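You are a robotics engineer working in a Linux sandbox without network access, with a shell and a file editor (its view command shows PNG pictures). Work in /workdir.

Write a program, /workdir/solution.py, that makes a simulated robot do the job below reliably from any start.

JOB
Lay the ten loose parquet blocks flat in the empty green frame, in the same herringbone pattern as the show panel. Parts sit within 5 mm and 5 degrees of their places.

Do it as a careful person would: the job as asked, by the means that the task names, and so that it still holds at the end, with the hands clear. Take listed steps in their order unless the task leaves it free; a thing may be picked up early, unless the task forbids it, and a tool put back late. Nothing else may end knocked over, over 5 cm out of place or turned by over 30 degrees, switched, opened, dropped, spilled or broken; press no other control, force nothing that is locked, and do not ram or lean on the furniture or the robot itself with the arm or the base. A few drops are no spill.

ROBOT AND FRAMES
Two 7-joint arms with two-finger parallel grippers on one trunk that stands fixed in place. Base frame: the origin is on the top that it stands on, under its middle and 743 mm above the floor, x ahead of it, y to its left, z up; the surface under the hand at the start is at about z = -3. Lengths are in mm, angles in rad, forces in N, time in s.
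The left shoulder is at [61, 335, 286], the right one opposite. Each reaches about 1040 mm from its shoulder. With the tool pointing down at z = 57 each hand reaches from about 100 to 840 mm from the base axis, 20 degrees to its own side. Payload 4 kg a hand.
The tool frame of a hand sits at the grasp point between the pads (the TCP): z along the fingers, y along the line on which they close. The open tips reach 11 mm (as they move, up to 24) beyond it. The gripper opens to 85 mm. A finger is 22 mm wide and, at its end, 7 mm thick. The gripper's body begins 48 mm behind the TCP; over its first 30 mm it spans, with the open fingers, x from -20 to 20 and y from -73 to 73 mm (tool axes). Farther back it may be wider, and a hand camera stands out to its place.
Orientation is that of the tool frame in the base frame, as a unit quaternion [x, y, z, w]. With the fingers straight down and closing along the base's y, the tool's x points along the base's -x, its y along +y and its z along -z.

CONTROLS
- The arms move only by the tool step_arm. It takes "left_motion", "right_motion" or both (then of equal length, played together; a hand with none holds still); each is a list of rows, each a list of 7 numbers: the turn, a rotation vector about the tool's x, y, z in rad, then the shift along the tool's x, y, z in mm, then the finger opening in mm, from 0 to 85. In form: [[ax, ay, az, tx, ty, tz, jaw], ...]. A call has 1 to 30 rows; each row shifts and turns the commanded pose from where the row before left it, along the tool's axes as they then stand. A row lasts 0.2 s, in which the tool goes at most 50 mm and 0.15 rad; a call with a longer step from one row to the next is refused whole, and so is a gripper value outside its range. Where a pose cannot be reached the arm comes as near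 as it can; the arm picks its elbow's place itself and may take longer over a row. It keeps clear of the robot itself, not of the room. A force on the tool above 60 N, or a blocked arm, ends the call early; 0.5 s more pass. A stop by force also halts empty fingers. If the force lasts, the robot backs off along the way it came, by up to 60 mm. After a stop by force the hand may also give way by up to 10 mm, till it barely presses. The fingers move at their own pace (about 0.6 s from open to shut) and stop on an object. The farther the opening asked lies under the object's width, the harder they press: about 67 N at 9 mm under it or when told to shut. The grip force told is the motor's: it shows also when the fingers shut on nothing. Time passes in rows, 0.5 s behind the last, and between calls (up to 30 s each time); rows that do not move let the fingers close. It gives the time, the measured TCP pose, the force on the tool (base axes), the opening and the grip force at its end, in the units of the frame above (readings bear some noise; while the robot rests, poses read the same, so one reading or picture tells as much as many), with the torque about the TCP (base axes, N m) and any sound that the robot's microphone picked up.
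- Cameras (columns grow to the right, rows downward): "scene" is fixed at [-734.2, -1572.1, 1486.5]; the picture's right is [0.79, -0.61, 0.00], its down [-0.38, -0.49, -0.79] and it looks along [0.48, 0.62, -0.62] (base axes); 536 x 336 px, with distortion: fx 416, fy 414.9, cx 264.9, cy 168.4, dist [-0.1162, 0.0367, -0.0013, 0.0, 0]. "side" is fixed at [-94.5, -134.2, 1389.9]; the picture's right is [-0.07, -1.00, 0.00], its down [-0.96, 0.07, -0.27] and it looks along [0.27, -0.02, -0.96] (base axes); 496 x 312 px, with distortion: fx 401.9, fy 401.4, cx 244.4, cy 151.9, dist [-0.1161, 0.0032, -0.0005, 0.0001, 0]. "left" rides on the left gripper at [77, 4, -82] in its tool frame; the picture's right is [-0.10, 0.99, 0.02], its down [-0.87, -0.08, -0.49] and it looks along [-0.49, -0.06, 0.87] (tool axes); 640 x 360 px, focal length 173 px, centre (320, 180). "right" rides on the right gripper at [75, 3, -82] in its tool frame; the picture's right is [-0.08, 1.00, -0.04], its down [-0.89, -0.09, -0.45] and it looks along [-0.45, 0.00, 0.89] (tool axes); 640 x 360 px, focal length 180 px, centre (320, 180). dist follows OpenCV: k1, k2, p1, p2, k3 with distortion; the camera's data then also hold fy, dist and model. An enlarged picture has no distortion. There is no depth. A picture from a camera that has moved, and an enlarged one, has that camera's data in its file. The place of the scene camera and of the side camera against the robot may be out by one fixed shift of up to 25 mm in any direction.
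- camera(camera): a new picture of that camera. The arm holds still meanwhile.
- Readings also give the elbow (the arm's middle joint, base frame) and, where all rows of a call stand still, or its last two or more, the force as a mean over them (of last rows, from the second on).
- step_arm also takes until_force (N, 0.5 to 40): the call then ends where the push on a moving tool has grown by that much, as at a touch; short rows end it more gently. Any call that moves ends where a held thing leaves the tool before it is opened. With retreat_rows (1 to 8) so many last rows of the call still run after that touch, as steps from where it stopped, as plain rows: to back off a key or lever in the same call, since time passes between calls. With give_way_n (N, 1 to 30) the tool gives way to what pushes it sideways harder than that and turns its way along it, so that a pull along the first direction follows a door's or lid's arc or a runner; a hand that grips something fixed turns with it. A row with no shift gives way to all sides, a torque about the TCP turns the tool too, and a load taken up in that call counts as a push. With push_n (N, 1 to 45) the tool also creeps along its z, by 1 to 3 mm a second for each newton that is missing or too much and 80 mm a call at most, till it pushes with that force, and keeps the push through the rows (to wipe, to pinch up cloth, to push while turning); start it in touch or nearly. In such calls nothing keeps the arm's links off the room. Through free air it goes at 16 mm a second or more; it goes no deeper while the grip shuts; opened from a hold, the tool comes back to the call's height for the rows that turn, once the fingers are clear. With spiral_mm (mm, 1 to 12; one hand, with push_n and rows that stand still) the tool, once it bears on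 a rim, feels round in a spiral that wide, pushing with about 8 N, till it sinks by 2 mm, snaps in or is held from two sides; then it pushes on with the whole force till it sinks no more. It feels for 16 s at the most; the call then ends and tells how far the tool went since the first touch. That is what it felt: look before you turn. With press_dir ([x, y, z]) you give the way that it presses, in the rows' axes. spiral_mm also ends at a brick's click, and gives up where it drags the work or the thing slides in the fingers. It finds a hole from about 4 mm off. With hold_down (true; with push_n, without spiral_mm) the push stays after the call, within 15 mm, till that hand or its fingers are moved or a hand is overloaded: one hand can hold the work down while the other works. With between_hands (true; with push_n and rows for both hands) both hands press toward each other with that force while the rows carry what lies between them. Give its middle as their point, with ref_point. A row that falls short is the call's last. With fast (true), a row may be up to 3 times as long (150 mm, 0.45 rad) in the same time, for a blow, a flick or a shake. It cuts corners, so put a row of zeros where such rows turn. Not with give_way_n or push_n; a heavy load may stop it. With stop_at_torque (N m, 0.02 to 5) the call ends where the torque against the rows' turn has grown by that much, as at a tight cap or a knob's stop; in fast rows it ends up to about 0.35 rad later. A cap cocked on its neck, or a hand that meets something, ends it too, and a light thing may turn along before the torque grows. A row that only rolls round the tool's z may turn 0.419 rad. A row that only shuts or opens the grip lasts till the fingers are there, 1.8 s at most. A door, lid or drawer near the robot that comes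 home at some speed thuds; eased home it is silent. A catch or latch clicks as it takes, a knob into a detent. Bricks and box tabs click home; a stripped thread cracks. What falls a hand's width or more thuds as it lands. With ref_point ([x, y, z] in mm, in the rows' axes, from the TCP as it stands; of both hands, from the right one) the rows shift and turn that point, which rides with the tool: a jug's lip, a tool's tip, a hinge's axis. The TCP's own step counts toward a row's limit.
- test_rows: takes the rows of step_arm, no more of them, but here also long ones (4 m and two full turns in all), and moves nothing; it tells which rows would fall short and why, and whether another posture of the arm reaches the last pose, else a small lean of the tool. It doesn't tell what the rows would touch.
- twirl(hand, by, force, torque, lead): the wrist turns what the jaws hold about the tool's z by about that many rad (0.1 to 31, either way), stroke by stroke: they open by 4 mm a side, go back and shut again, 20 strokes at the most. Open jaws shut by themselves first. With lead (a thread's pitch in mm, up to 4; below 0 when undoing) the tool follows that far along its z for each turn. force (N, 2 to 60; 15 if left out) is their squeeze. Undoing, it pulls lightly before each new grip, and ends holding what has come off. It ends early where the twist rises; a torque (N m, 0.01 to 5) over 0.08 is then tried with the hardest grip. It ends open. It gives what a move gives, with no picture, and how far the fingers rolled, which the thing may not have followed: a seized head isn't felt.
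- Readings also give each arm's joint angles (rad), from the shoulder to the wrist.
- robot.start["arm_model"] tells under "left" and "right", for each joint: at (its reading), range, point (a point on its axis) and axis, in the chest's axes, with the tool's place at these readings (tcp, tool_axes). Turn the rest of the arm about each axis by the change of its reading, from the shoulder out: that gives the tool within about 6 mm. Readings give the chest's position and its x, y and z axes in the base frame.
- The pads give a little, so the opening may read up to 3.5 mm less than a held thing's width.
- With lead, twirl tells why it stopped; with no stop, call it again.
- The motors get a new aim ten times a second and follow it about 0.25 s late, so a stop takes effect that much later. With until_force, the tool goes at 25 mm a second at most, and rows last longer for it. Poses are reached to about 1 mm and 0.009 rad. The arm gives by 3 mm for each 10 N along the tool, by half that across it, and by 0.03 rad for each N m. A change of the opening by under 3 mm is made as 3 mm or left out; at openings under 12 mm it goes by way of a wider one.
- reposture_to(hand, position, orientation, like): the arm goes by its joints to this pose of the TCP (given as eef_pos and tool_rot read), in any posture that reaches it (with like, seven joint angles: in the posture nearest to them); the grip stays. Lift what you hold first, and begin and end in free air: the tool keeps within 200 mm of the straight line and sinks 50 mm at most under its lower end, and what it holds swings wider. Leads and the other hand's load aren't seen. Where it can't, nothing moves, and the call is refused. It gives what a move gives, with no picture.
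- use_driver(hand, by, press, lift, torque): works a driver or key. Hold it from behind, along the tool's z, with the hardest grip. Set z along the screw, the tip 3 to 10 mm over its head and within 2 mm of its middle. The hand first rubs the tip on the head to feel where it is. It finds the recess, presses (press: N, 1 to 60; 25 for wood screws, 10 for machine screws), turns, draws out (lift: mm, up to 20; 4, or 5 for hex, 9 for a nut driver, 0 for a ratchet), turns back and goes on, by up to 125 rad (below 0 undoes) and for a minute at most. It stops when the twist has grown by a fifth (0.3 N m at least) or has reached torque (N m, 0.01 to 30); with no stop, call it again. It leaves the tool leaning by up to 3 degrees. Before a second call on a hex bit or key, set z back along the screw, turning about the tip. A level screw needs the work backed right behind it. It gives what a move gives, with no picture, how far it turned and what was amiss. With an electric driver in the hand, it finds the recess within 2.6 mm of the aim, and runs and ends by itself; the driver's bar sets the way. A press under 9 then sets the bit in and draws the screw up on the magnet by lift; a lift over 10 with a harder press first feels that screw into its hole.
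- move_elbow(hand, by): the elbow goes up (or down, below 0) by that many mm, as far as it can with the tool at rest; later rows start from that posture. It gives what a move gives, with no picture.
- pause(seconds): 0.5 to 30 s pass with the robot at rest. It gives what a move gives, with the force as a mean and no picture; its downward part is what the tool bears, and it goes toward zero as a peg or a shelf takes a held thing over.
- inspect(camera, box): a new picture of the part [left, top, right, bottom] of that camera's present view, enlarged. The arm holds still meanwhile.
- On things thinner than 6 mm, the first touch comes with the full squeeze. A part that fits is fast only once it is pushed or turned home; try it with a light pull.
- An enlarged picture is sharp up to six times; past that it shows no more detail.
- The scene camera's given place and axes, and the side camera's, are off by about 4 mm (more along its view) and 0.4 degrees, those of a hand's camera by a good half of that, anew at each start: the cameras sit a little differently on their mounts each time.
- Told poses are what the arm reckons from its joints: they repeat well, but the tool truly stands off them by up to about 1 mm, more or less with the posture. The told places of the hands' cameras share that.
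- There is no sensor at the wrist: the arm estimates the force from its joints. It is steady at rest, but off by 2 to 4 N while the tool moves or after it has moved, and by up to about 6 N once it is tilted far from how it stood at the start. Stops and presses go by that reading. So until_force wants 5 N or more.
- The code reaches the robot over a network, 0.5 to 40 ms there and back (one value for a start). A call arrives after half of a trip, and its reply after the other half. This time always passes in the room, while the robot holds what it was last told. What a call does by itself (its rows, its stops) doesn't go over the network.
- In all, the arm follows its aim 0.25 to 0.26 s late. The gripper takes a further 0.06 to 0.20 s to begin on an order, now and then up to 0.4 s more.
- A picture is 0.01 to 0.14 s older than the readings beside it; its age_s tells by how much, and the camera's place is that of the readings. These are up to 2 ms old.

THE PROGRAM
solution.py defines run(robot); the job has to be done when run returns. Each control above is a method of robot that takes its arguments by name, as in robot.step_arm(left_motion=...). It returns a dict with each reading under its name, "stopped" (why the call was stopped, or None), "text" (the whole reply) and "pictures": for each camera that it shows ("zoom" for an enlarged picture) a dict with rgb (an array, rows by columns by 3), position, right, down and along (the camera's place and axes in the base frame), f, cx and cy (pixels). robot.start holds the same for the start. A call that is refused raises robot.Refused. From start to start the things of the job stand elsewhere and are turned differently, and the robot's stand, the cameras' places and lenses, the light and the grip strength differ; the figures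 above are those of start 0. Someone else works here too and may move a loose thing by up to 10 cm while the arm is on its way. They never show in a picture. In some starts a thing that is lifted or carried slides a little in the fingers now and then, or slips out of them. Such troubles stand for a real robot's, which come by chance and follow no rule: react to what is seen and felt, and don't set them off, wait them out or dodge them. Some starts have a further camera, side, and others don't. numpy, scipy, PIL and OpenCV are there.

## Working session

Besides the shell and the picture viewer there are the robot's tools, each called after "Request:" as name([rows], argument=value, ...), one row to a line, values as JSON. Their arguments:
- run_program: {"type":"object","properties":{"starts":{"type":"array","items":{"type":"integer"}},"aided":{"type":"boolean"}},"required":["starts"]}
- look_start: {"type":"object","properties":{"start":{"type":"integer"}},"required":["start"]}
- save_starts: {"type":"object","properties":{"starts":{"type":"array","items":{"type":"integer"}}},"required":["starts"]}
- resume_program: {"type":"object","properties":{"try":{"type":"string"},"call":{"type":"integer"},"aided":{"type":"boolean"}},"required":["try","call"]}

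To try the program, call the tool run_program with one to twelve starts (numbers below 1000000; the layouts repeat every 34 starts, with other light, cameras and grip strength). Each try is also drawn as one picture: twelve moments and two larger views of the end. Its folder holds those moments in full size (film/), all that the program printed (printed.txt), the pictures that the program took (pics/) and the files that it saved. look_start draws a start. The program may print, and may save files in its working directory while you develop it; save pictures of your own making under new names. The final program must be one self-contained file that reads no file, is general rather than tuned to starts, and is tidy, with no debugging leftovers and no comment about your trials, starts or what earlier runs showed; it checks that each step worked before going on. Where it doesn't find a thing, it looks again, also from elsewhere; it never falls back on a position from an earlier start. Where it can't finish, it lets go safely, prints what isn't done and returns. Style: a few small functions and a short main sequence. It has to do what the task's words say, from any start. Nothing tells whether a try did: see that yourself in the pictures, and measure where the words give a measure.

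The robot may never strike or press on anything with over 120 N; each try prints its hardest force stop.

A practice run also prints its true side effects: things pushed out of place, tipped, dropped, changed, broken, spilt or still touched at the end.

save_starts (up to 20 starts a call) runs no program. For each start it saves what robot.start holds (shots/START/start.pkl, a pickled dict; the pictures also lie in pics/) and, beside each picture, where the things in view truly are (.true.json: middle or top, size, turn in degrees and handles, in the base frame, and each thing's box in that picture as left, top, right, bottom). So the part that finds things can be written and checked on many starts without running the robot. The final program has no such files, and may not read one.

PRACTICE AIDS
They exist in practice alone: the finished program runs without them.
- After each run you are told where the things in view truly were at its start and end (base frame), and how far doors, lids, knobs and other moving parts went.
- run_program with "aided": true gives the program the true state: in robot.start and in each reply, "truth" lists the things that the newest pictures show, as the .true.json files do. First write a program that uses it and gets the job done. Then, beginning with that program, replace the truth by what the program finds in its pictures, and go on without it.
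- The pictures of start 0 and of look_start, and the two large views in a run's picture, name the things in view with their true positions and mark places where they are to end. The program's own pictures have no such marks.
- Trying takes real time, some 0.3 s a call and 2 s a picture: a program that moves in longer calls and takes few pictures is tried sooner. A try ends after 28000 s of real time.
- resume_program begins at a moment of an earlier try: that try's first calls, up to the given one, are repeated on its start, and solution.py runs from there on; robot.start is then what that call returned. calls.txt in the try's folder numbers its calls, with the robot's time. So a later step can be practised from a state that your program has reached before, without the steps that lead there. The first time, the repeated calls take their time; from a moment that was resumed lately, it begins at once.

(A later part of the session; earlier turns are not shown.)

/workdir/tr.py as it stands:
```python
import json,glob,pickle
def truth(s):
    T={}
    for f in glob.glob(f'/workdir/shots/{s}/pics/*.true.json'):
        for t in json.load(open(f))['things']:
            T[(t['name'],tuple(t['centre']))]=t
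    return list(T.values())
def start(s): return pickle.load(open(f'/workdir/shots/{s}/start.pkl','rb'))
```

View /workdir/v/side0.png

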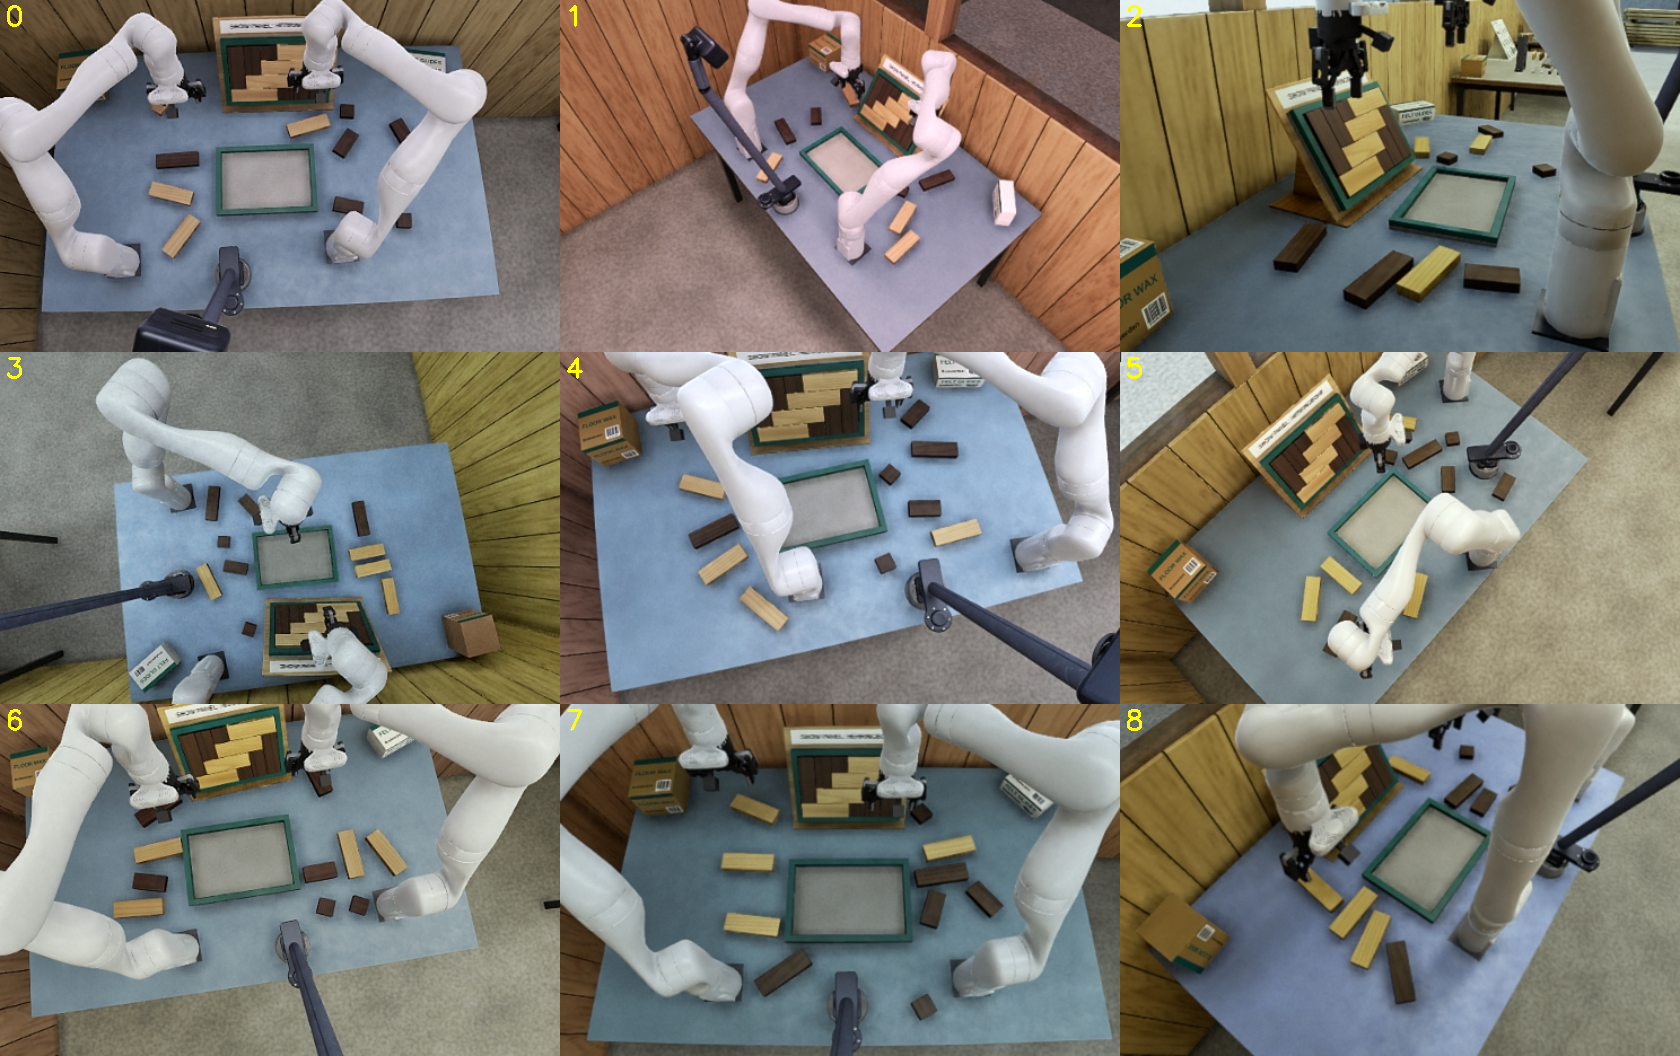

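View /workdir/v/side1.png

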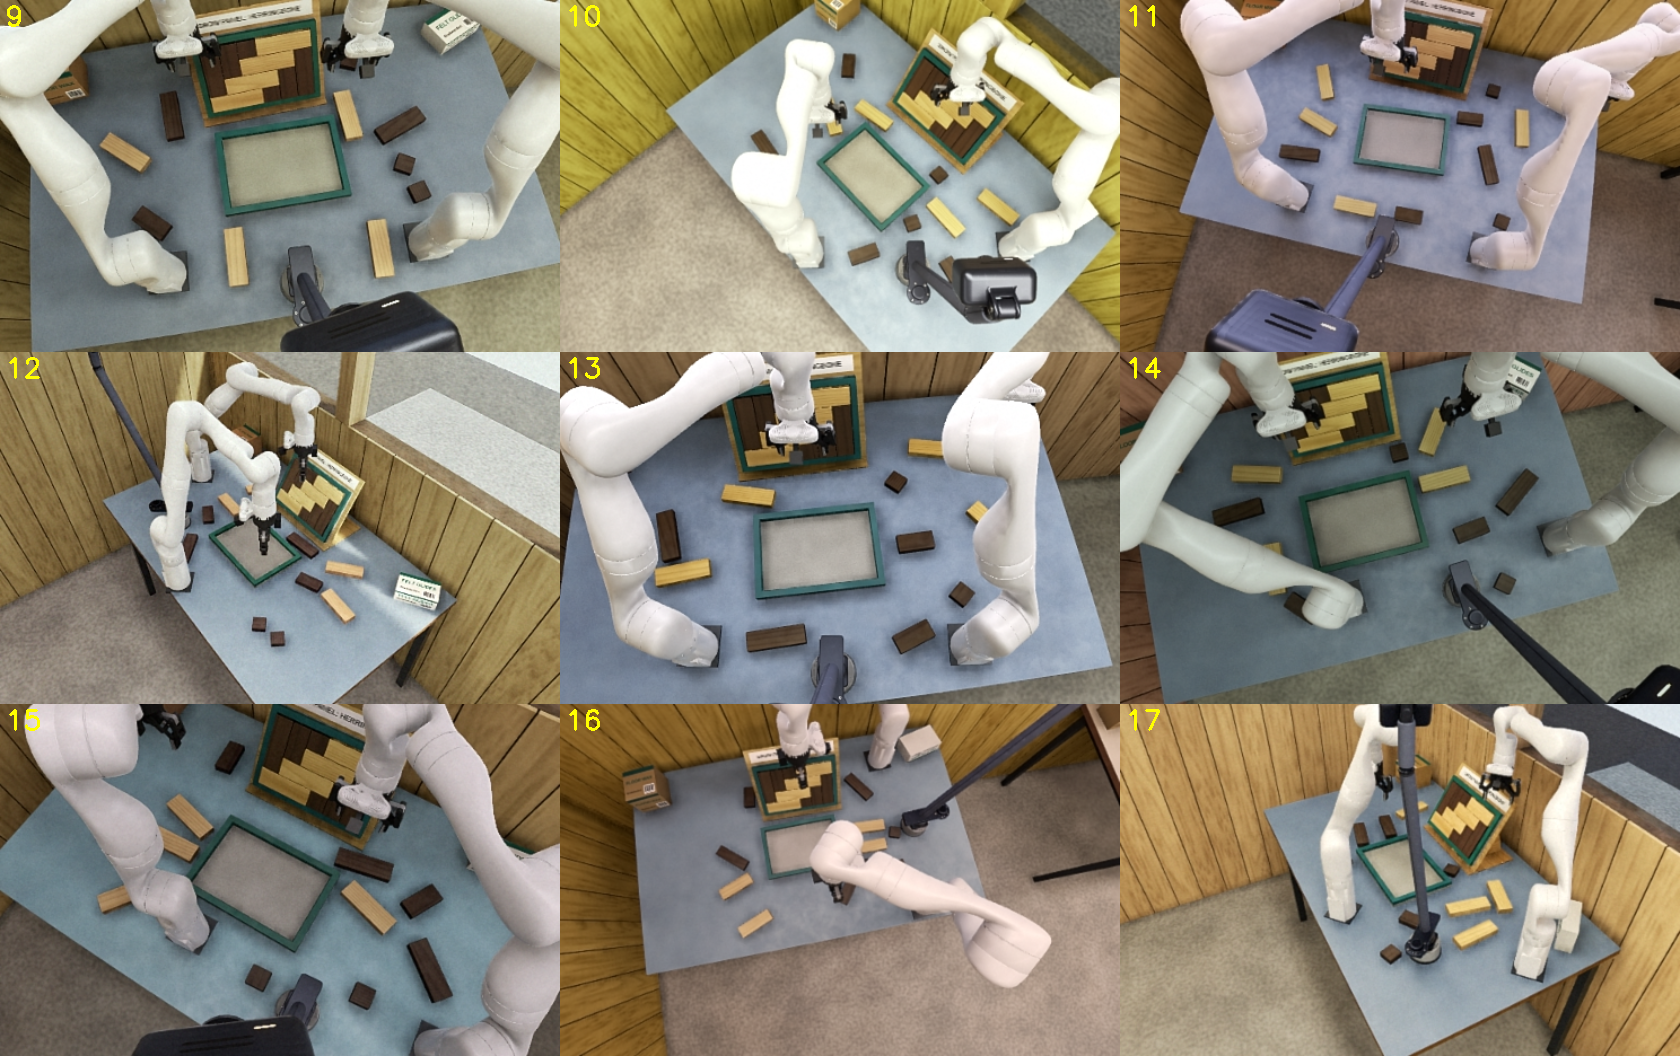

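View /workdir/v/side2.png

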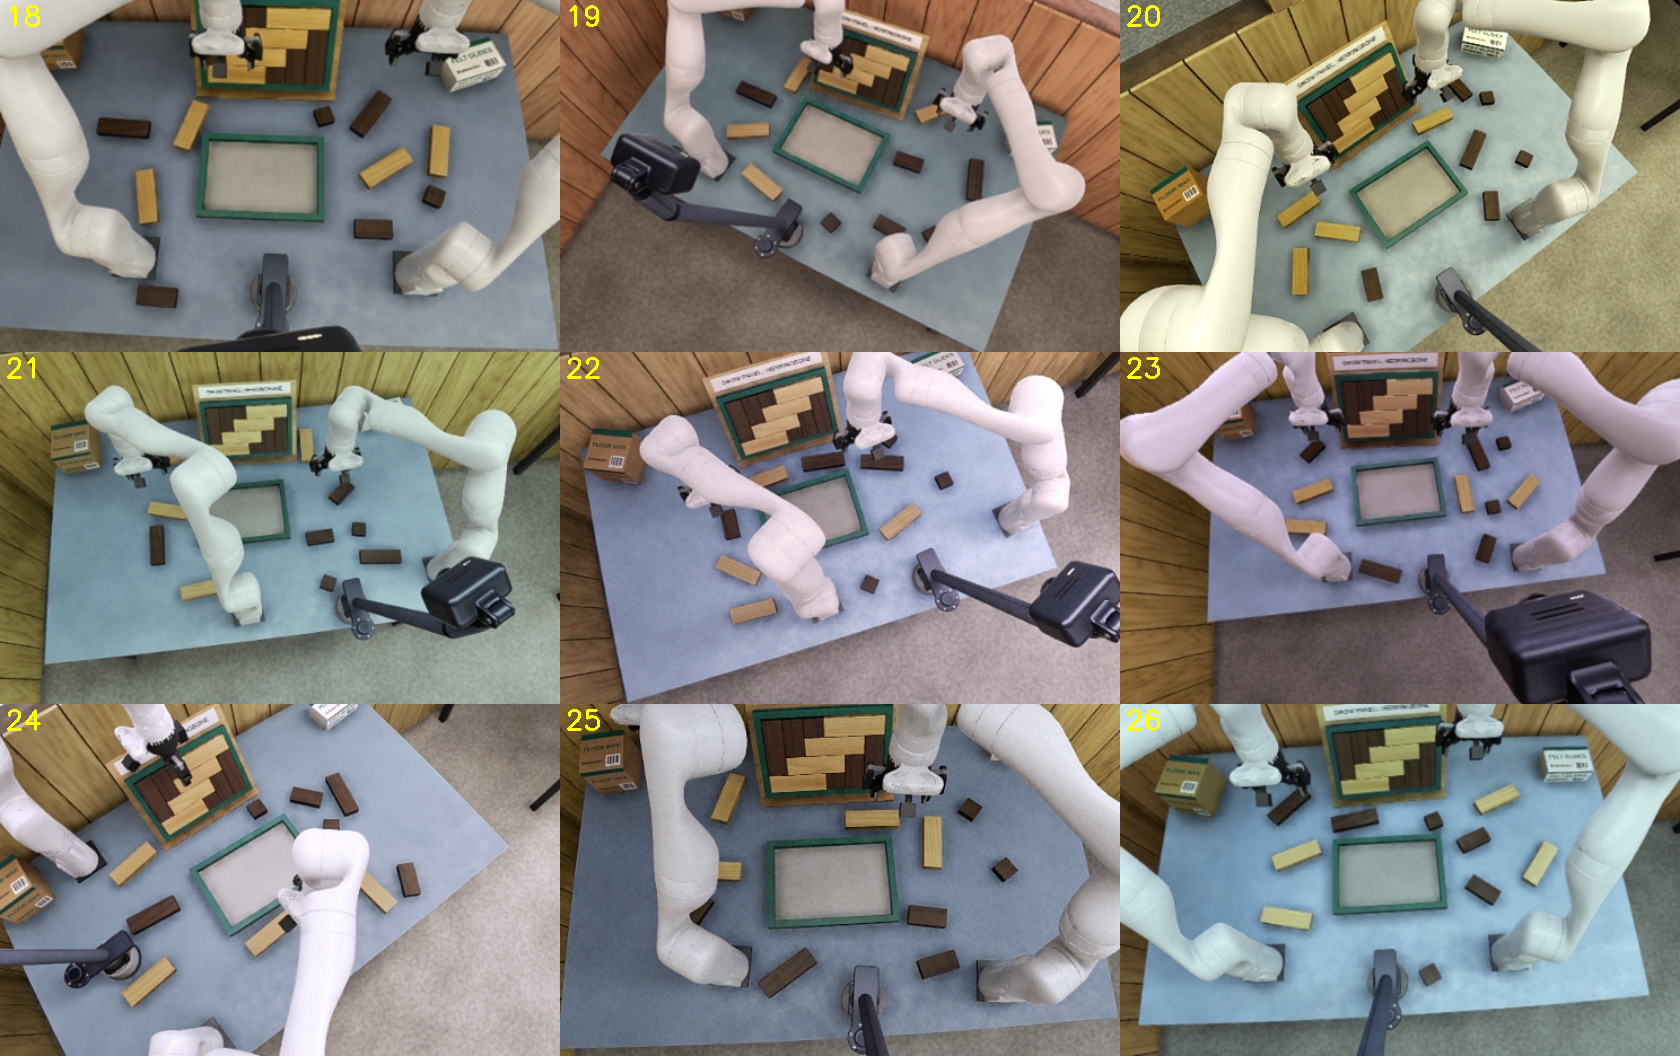

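View /workdir/v/side3.png

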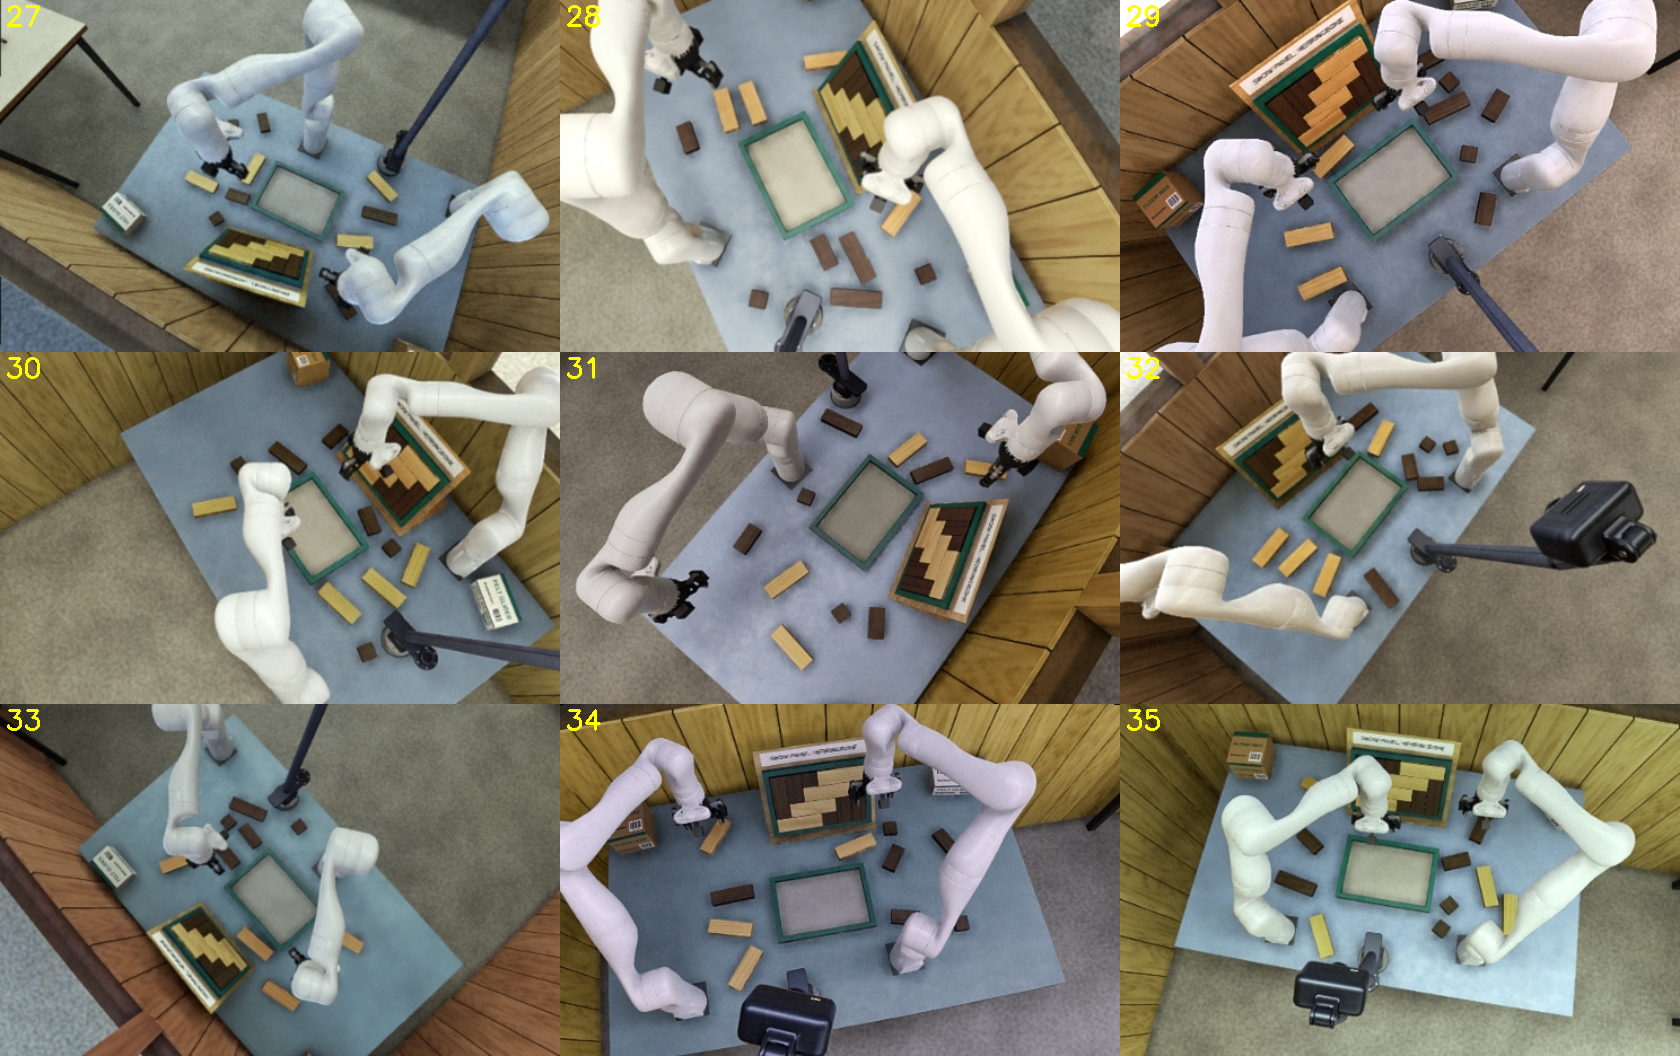

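```bash
cd /workdir; python3 -c "
from tr import *
import numpy as np, cv2
im=np.full((900,1000,3),255,np.uint8)
P=lambda x,y:(int(500-y*0.6),int(700-x*0.6))
for s in range(40):
    T=truth(s); st=start(s)
    fr=[t for t in T if 'frame' in t['name']][0]; pn=[t for t in T if 'panel' in t['name']][0]
    B=[t for t in T if 'block' in t['name']]
    a=np.radians(fr['yaw']); R=np.array([[np.cos(a),np.sin(a)],[-np.sin(a),np.cos(a)]])
    rel=np.array([R@(np.array(t['centre'][:2])-fr['centre'][:2]) for t in B])
    L=[t for t in B if 'long' in t['name']][0]
    print(s,len(B),fr['centre'],fr['size'],fr['yaw'],L['size'],'pan',(R@(np.array(pn['centre'][:2])-fr['centre'][:2])).round(),(pn['yaw']-fr['yaw']+180)%360-180,pn['size'][2],'rel',rel.min(0).round(),rel.max(0).round(),set(t['tilt'] for t in B),[ (t['name'],t['centre']) for t in T if 'carton' in t['name']])
    for t in B+[fr]:
        b=cv2.boxPoints(((t['centre'][0],t['centre'][1]),tuple(t['size'][:2]),t['yaw']))
        cv2.polylines(im,[np.array([P(*p) for p in b])],True,(0,160,0) if t is fr else (0,0,0),1)
for y in (-330,0,330): cv2.circle(im,P(60 if y else 0,y),28,(0,0,255),2)
cv2.imwrite('v/all.png',im)
"
```

```text
0 10 [287.0, -117.0, 9.0] [311.0, 219.0, 25.0] -92.0 [137.0, 45.0, 21.0] pan [ 48. 342.] -1.0 275.0 rel [-318. -168.] [458. 300.] {0} []
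1 10 [307.0, -16.0, 11.0] [338.0, 238.0, 27.0] -93.0 [149.0, 49.0, 23.0] pan [ -8. 320.] 1.0 283.0 rel [-320. -261.] [448. 290.] {0} []
2 10 [327.0, 43.0, 7.0] [304.0, 214.0, 24.0] -86.0 [134.0, 44.0, 21.0] pan [ 17. 268.] -8.0 268.0 rel [-315. -282.] [543. 230.] {0} []
3 10 [455.0, 7.0, 5.0] [310.0, 218.0, 25.0] 173.0 [137.0, 45.0, 21.0] pan [-50. 270.] -4.0 279.0 rel [-351. -240.] [335. 254.] {0} []
4 10 [277.0, 254.0, 7.0] [323.0, 228.0, 26.0] -84.0 [143.0, 47.0, 22.0] pan [ 15. 302.] -7.0 277.0 rel [-343. -251.] [371. 238.] {0} [('wax carton', [578.0, 884.0, 58.0])]
5 10 [380.0, 180.0, 4.0] [335.0, 236.0, 27.0] -139.0 [148.0, 49.0, 23.0] pan [ -1. 335.] 0.0 283.0 rel [-377. -252.] [406. 243.] {0} []
6 10 [300.0, 106.0, 13.0] [350.0, 246.0, 28.0] -93.0 [154.0, 51.0, 24.0] pan [ 29. 337.] 4.0 259.0 rel [-335. -203.] [465. 254.] {0} []
7 10 [289.0, -8.0, 13.0] [349.0, 246.0, 28.0] -91.0 [154.0, 51.0, 24.0] pan [  0. 335.] 0.0 257.0 rel [-299. -295.] [389. 302.] {0} []
8 10 [296.0, 201.0, 13.0] [349.0, 245.0, 28.0] -89.0 [154.0, 51.0, 24.0] pan [  1. 335.] 0.0 278.0 rel [-331. -221.] [443. 254.] {0} []
9 10 [315.0, 12.0, 4.0] [332.0, 234.0, 27.0] -87.0 [146.0, 48.0, 22.0] pan [-20. 259.] 2.0 263.0 rel [-417. -267.] [346. 309.] {0} []
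10 10 [321.0, 116.0, 5.0] [323.0, 228.0, 26.0] -139.0 [143.0, 47.0, 22.0] pan [ 15. 337.] 2.0 281.0 rel [-379. -207.] [434. 232.] {0} []
11 10 [357.0, 35.0, 8.0] [313.0, 220.0, 25.0] -82.0 [138.0, 46.0, 21.0] pan [ 34. 309.] -5.0 277.0 rel [-349. -262.] [418. 235.] {0} [('glide carton', [700.0, -521.0, 25.0])]
12 10 [349.0, -152.0, 13.0] [341.0, 240.0, 27.0] -51.0 [151.0, 50.0, 23.0] pan [ -2. 335.] 0.0 288.0 rel [-296. -225.] [435. 256.] {0} []
13 10 [312.0, 44.0, 7.0] [328.0, 231.0, 26.0] -84.0 [145.0, 48.0, 22.0] pan [-23. 344.] 1.0 277.0 rel [-400. -252.] [472. 271.] {0} [('glide carton', [701.0, -503.0, 41.0])]
14 10 [275.0, 220.0, 10.0] [346.0, 243.0, 28.0] -93.0 [153.0, 50.0, 23.0] pan [ -3. 335.] 0.0 262.0 rel [-367. -279.] [478. 230.] {0} []
15 10 [262.0, 232.0, 13.0] [350.0, 247.0, 28.0] -94.0 [155.0, 51.0, 24.0] pan [  3. 335.] 0.0 288.0 rel [-289. -224.] [488. 298.] {0} []
16 10 [480.0, -14.0, 7.0] [312.0, 220.0, 25.0] 177.0 [138.0, 45.0, 21.0] pan [ 28. 239.] -1.0 254.0 rel [-291. -273.] [389. 261.] {0} []
17 10 [355.0, 224.0, 8.0] [351.0, 247.0, 28.0] -131.0 [155.0, 51.0, 24.0] pan [-34. 326.] 0.0 279.0 rel [-348. -229.] [428. 243.] {0} []
18 10 [282.0, 45.0, 3.0] [312.0, 220.0, 25.0] -89.0 [138.0, 45.0, 21.0] pan [ -1. 334.] 0.0 280.0 rel [-369. -304.] [454. 188.] {0} [('glide carton', [634.0, -504.0, 20.0])]
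19 10 [323.0, 36.0, 8.0] [323.0, 228.0, 26.0] -85.0 [143.0, 47.0, 22.0] pan [-14. 272.] 5.0 262.0 rel [-324. -240.] [474. 274.] {0} [('glide carton', [690.0, -520.0, 24.0])]
20 10 [339.0, -52.0, 3.0] [317.0, 223.0, 25.0] -87.0 [140.0, 46.0, 21.0] pan [ 22. 329.] 3.0 281.0 rel [-413. -188.] [435. 237.] {0} []
21 10 [394.0, 293.0, 12.0] [316.0, 222.0, 25.0] -95.0 [139.0, 46.0, 21.0] pan [ 51. 299.] -3.0 257.0 rel [-299. -279.] [452. 258.] {0} []
22 10 [328.0, 260.0, 12.0] [317.0, 223.0, 25.0] -96.0 [140.0, 46.0, 21.0] pan [  2. 335.] 0.0 273.0 rel [-267. -263.] [444. 193.] {0} []
23 10 [331.0, 107.0, 11.0] [327.0, 230.0, 26.0] -86.0 [144.0, 48.0, 22.0] pan [  1. 302.] -4.0 284.0 rel [-344. -285.] [464. 208.] {0} []
24 10 [457.0, -40.0, 4.0] [337.0, 237.0, 27.0] -5.0 [149.0, 49.0, 23.0] pan [-26. 330.] 2.0 261.0 rel [-417. -268.] [364. 237.] {0} []
25 10 [296.0, 94.0, 4.0] [329.0, 232.0, 26.0] -83.0 [145.0, 48.0, 22.0] pan [  3. 334.] 0.0 276.0 rel [-367. -230.] [459. 257.] {0} [('wax carton', [590.0, 727.0, 49.0])]
26 10 [304.0, -12.0, 8.0] [320.0, 225.0, 26.0] -89.0 [141.0, 47.0, 22.0] pan [ 13. 339.] 2.0 262.0 rel [-297. -292.] [446. 243.] {0} []
27 10 [315.0, -282.0, 6.0] [315.0, 222.0, 25.0] -90.0 [139.0, 46.0, 21.0] pan [ 17. 288.] 10.0 269.0 rel [-318. -251.] [411. 267.] {0} [('wax carton', [677.0, 315.0, 57.0])]
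28 10 [353.0, 191.0, 3.0] [324.0, 228.0, 26.0] -129.0 [143.0, 47.0, 22.0] pan [-35. 256.] -5.0 270.0 rel [-293. -247.] [427. 253.] {0} []
29 10 [291.0, -16.0, 7.0] [343.0, 242.0, 28.0] -91.0 [152.0, 50.0, 23.0] pan [  1. 335.] 0.0 288.0 rel [-371. -250.] [409. 261.] {0} []
30 10 [453.0, -19.0, 7.0] [330.0, 232.0, 26.0] 175.0 [146.0, 48.0, 22.0] pan [ -2. 335.] 0.0 280.0 rel [-285. -240.] [431. 266.] {0} []
31 10 [345.0, -266.0, 12.0] [318.0, 224.0, 26.0] -85.0 [141.0, 46.0, 22.0] pan [-13. 271.] 15.0 253.0 rel [-366. -260.] [474. 237.] {0} []
32 10 [318.0, 30.0, 7.0] [348.0, 245.0, 28.0] -87.0 [153.0, 51.0, 24.0] pan [-10. 295.] -12.0 265.0 rel [-327. -273.] [407. 210.] {0} [('wax carton', [649.0, 645.0, 57.0])]
33 10 [305.0, 280.0, 11.0] [343.0, 241.0, 27.0] -90.0 [151.0, 50.0, 23.0] pan [ 20. 329.] -2.0 258.0 rel [-348. -265.] [368. 232.] {0} []
34 10 [287.0, -117.0, 9.0] [311.0, 219.0, 25.0] -92.0 [137.0, 45.0, 21.0] pan [ 48. 342.] -1.0 275.0 rel [-318. -168.] [458. 300.] {0} [('wax carton', [672.0, 465.0, 55.0]), ('glide carton', [638.0, -666.0, 27.0])]
35 10 [307.0, -16.0, 11.0] [338.0, 238.0, 27.0] -93.0 [149.0, 49.0, 23.0] pan [ -8. 320.] 1.0 283.0 rel [-320. -261.] [448. 290.] {0} [('glide carton', [623.0, -612.0, 48.0])]
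36 10 [327.0, 43.0, 7.0] [304.0, 214.0, 24.0] -86.0 [134.0, 44.0, 21.0] pan [ 17. 268.] -8.0 268.0 rel [-315. -282.] [544. 230.] {0} []
37 10 [455.0, 7.0, 5.0] [310.0, 218.0, 25.0] 173.0 [137.0, 45.0, 21.0] pan [-50. 270.] -4.0 279.0 rel [-351. -240.] [335. 254.] {0} []
38 10 [277.0, 254.0, 7.0] [323.0, 228.0, 26.0] -84.0 [143.0, 47.0, 22.0] pan [ 15. 302.] -7.0 277.0 rel [-343. -251.] [371. 238.] {0} [('wax carton', [578.0, 884.0, 58.0])]
39 10 [380.0, 180.0, 4.0] [335.0, 236.0, 27.0] -139.0 [148.0, 49.0, 23.0] pan [ -1. 335.] 0.0 283.0 rel [-377. -252.] [406. 243.] {0} []
```

View /workdir/v/all.png

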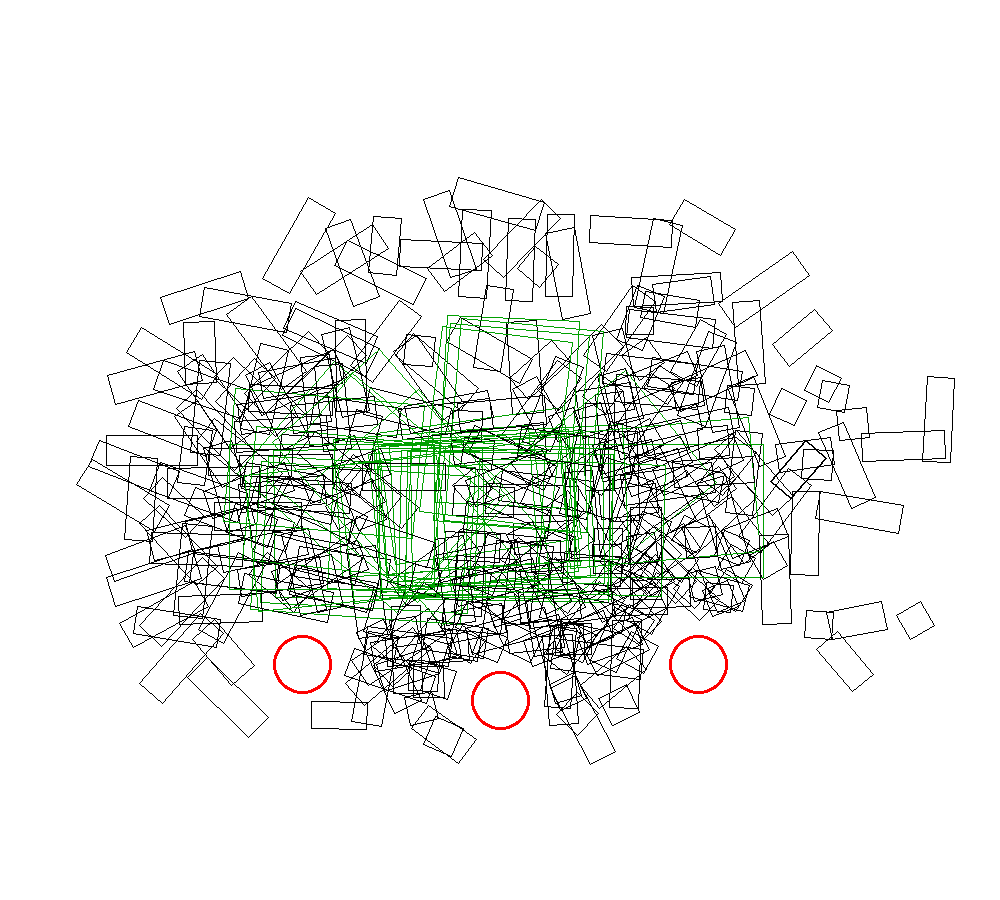

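```bash
cd /workdir; cat > solution.py <<'E'
import numpy as np, pickle, time
from scipy.spatial.transform import Rotation as Rot
def down(yaw): return Rot.from_euler('z',yaw).as_matrix()@np.diag([-1.,1,-1])
def run(robot):
    S={'r':robot.start}
    log=[]
    def keep(r,tag):
        S['r']=r if 'left_eef_pos' in r else S['r']
        log.append((tag,r)); print('##',tag,[k for k in r],list(r.get('pictures',{}))); print(r['text']); return r
    def go(h,p,R,jaw,n=None,**kw):
        p0=np.array(S['r'][h+'_eef_pos']);R0=Rot.from_quat(S['r'][h+'_tool_rot']).as_matrix()
        rv=Rot.from_matrix(R0.T@R).as_rotvec();d=np.array(p)-p0
        n=n or int(max(np.linalg.norm(d)/40,np.linalg.norm(rv)/.14))+1
        rows=[]
        for i in range(n):
            Ri=R0@Rot.from_rotvec(rv*i/n).as_matrix()
            rows.append([*(rv/n),*(Ri.T@d/n),jaw])
        return keep(robot.step_arm(**{h+'_motion':[[float(x) for x in r] for r in rows]},**kw),f'go {p}')
    go('right',[400,-450,300],down(0),85)
    go('left',[330,-117,200],down(0),85)
    keep(robot.camera(camera='left'),'cam')
    keep(robot.inspect(camera='left',box=[160,0,480,180]),'zoom')
    keep(robot.inspect(camera='left',box=[200,20,300,120]),'zoom')
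    keep(robot.inspect(camera='right',box=[440,0,640,300]),'zoom')
    keep(robot.test_rows(left_motion=[[0,0,0,-900,0,0,85],[0,0,3,0,0,0,85]]),'test')
    go('left',[372,160,100],down(np.pi/2),85)
    keep(robot.camera(camera='left'),'cam')
    keep(robot.inspect(camera='left',box=[240,60,400,260]),'zoom')
    go('left',[372,160,28],down(np.pi/2),60)
    go('left',[372,160,28],down(np.pi/2),30,n=1)
    keep(robot.camera(camera='left'),'cam')
    go('left',[372,160,60],down(np.pi/2),30)
    keep(robot.camera(camera='left'),'cam')
    go('left',[372,160,20],down(np.pi/2),30,until_force=6)
    keep(robot.pause(seconds=0.5),'pause')
    go('left',[372,160,80],down(np.pi/2),30)
    go('left',[287,-117,70],down(np.pi/2),30)
    keep(robot.camera(camera='left'),'cam')
    go('left',[287,-117,20],down(np.pi/2),30,n=25,until_force=6)
    keep(robot.pause(seconds=0.5),'pause')
    keep(robot.inspect(camera='left',box=[0,0,640,360]),'zoom')
    go('right',[400,-450,150],down(np.pi/2)@Rot.from_euler('y',-0.6).as_matrix(),85)
    keep(robot.camera(camera='right'),'cam')
    keep(robot.inspect(camera='right',box=[200,100,440,340]),'zoom')
    p=S['r']['left_eef_pos']
    go('left',p,down(np.pi/2),55,n=1)
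    go('left',[287,-117,120],down(np.pi/2),55)
    keep(robot.camera(camera='left'),'cam')
    pickle.dump(log,open('log.pkl','wb'))
E
```

```text
(no output)
```

Request:
run_program(starts=[0], aided=true)

```text
start 0: the program ran to its end; ended at 26 s after 29 calls; force stops 0; side effects: none; picture: runs/003_start0/film.png
truly, at the start (base frame, mm): long smoked oak block middle [372.0, 160.0, 7.0], turned 90.0 degrees; long oak block middle [128.0, 152.0, 7.0], turned -39.0 degrees; long oak block middle [263.0, 181.0, 7.0], turned 72.0 degrees; short smoked oak block middle [182.0, -366.0, 7.0], turned 74.0 degrees; long oak block middle [598.0, 190.0, 7.0], turned 143.0 degrees; square smoked oak block middle [125.0, -532.0, 7.0], turned 175.0 degrees; square smoked oak block middle [499.0, -399.0, 7.0], turned -97.0 degrees; short smoked oak block middle [390.0, -381.0, 7.0], turned -38.0 degrees; long oak block middle [457.0, -266.0, 7.0], turned 103.0 degrees; long smoked oak block middle [391.0, -579.0, 7.0], turned -157.0 degrees; show panel middle [627.0, -177.0, 134.0], turned -93.0 degrees; parquet frame middle [287.0, -117.0, 9.0], turned -92.0 degrees
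truly, at the end (base frame, mm): long smoked oak block middle [288.0, -118.0, 19.0], turned 90.0 degrees; long oak block middle [128.0, 152.0, 7.0], turned -39.0 degrees; long oak block middle [263.0, 181.0, 7.0], turned 72.0 degrees; short smoked oak block middle [182.0, -366.0, 7.0], turned 74.0 degrees; long oak block middle [598.0, 190.0, 7.0], turned 143.0 degrees; square smoked oak block middle [125.0, -532.0, 7.0], turned 175.0 degrees; square smoked oak block middle [499.0, -399.0, 7.0], turned -97.0 degrees; short smoked oak block middle [390.0, -381.0, 7.0], turned -38.0 degrees; long oak block middle [457.0, -266.0, 7.0], turned 103.0 degrees; long smoked oak block middle [391.0, -579.0, 7.0], turned -157.0 degrees; parquet frame middle [287.0, -117.0, 9.0], turned -92.0 degrees; show panel middle [627.0, -177.0, 134.0], turned -93.0 degrees; glide carton middle [638.0, -666.0, 27.0], turned -101.0 degrees

## go [287.7, -118.3, 39.9] ['stopped', 'text', 'time', 'left_eef_pos', 'left_tool_rot', 'left_force', 'left_wrist_torque', 'left_opening', 'left_grip_force', 'left_joint angles', 'left_elbow', 'right_eef_pos', 'right_tool_rot', 'right_force', 'right_wrist_torque', 'right_opening', 'right_grip_force', 'right_joint angles', 'right_elbow', "left joints allow a turn about the tool's z of", 'chest position', 'chest axes', 'truth', 'pictures'] []
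time: 24.6
left_eef_pos: [287.7, -118.3, 39.9]
left_tool_rot: [-0.707, 0.708, -0.001, -0.001]
left_force: [-3.0, 1.6, 0.0]
left_wrist_torque: [-0.1, -0.44, 0.15]
left_opening: 55.1
left_grip_force: 0.0
left_joint angles: [1.045, 0.782, -0.084, 1.642, 0.089, 0.719, 0.401]
left_elbow: [213.1, 77.1, 584.9]
right_eef_pos: [399.1, -448.4, 213.4]
right_tool_rot: [-0.419, 0.889, 0.13, 0.129]
right_force: [0.1, 0.1, 0.8]
right_wrist_torque: [-0.1, 0.13, 0.02]
right_opening: 85.1
right_grip_force: 0.1
right_joint angles: [-1.112, 1.628, -2.436, 1.894, 1.152, 2.051, 3.056]
right_elbow: [231.2, -714.1, 265.9]
left joints allow a turn about the tool's z of: [3.491, -4.363]
chest position: [-0.0, 0.1, 285.6]
chest axes: [[1.0, 0.0, 0.0], [0.0, 1.0, 0.0], [0.0, 0.0, 1.0]]
## go [287, -117, 120] ['stopped', 'text', 'time', 'left_eef_pos', 'left_tool_rot', 'left_force', 'left_wrist_torque', 'left_opening', 'left_grip_force', 'left_joint angles', 'left_elbow', 'right_eef_pos', 'right_tool_rot', 'right_force', 'right_wrist_torque', 'right_opening', 'right_grip_force', 'right_joint angles', 'right_elbow', "left joints allow a turn about the tool's z of", 'chest position', 'chest axes', 'truth', 'pictures'] []
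time: 25.8
left_eef_pos: [287.3, -116.9, 120.6]
left_tool_rot: [0.709, -0.705, 0.001, 0.001]
left_force: [-1.0, 0.8, -0.8]
left_wrist_torque: [-0.13, -0.13, 0.1]
left_opening: 55.1
left_grip_force: 0.0
left_joint angles: [1.031, 0.648, -0.105, 1.585, 0.079, 0.911, 0.401]
left_elbow: [194.9, 115.0, 621.9]
right_eef_pos: [399.1, -448.3, 213.4]
right_tool_rot: [-0.419, 0.889, 0.13, 0.129]
right_force: [0.1, 0.1, 0.9]
right_wrist_torque: [-0.11, 0.14, 0.02]
right_opening: 85.1
right_grip_force: 0.0
right_joint angles: [-1.112, 1.628, -2.436, 1.894, 1.152, 2.051, 3.056]
right_elbow: [231.2, -714.0, 265.0]
left joints allow a turn about the tool's z of: [3.491, -4.363]
chest position: [-0.0, 0.1, 285.6]
chest axes: [[1.0, 0.0, 0.0], [0.0, 1.0, 0.0], [0.0, 0.0, 1.0]]
## cam ['stopped', 'text', 'taken', 'truth', 'pictures'] ['left']
taken
```

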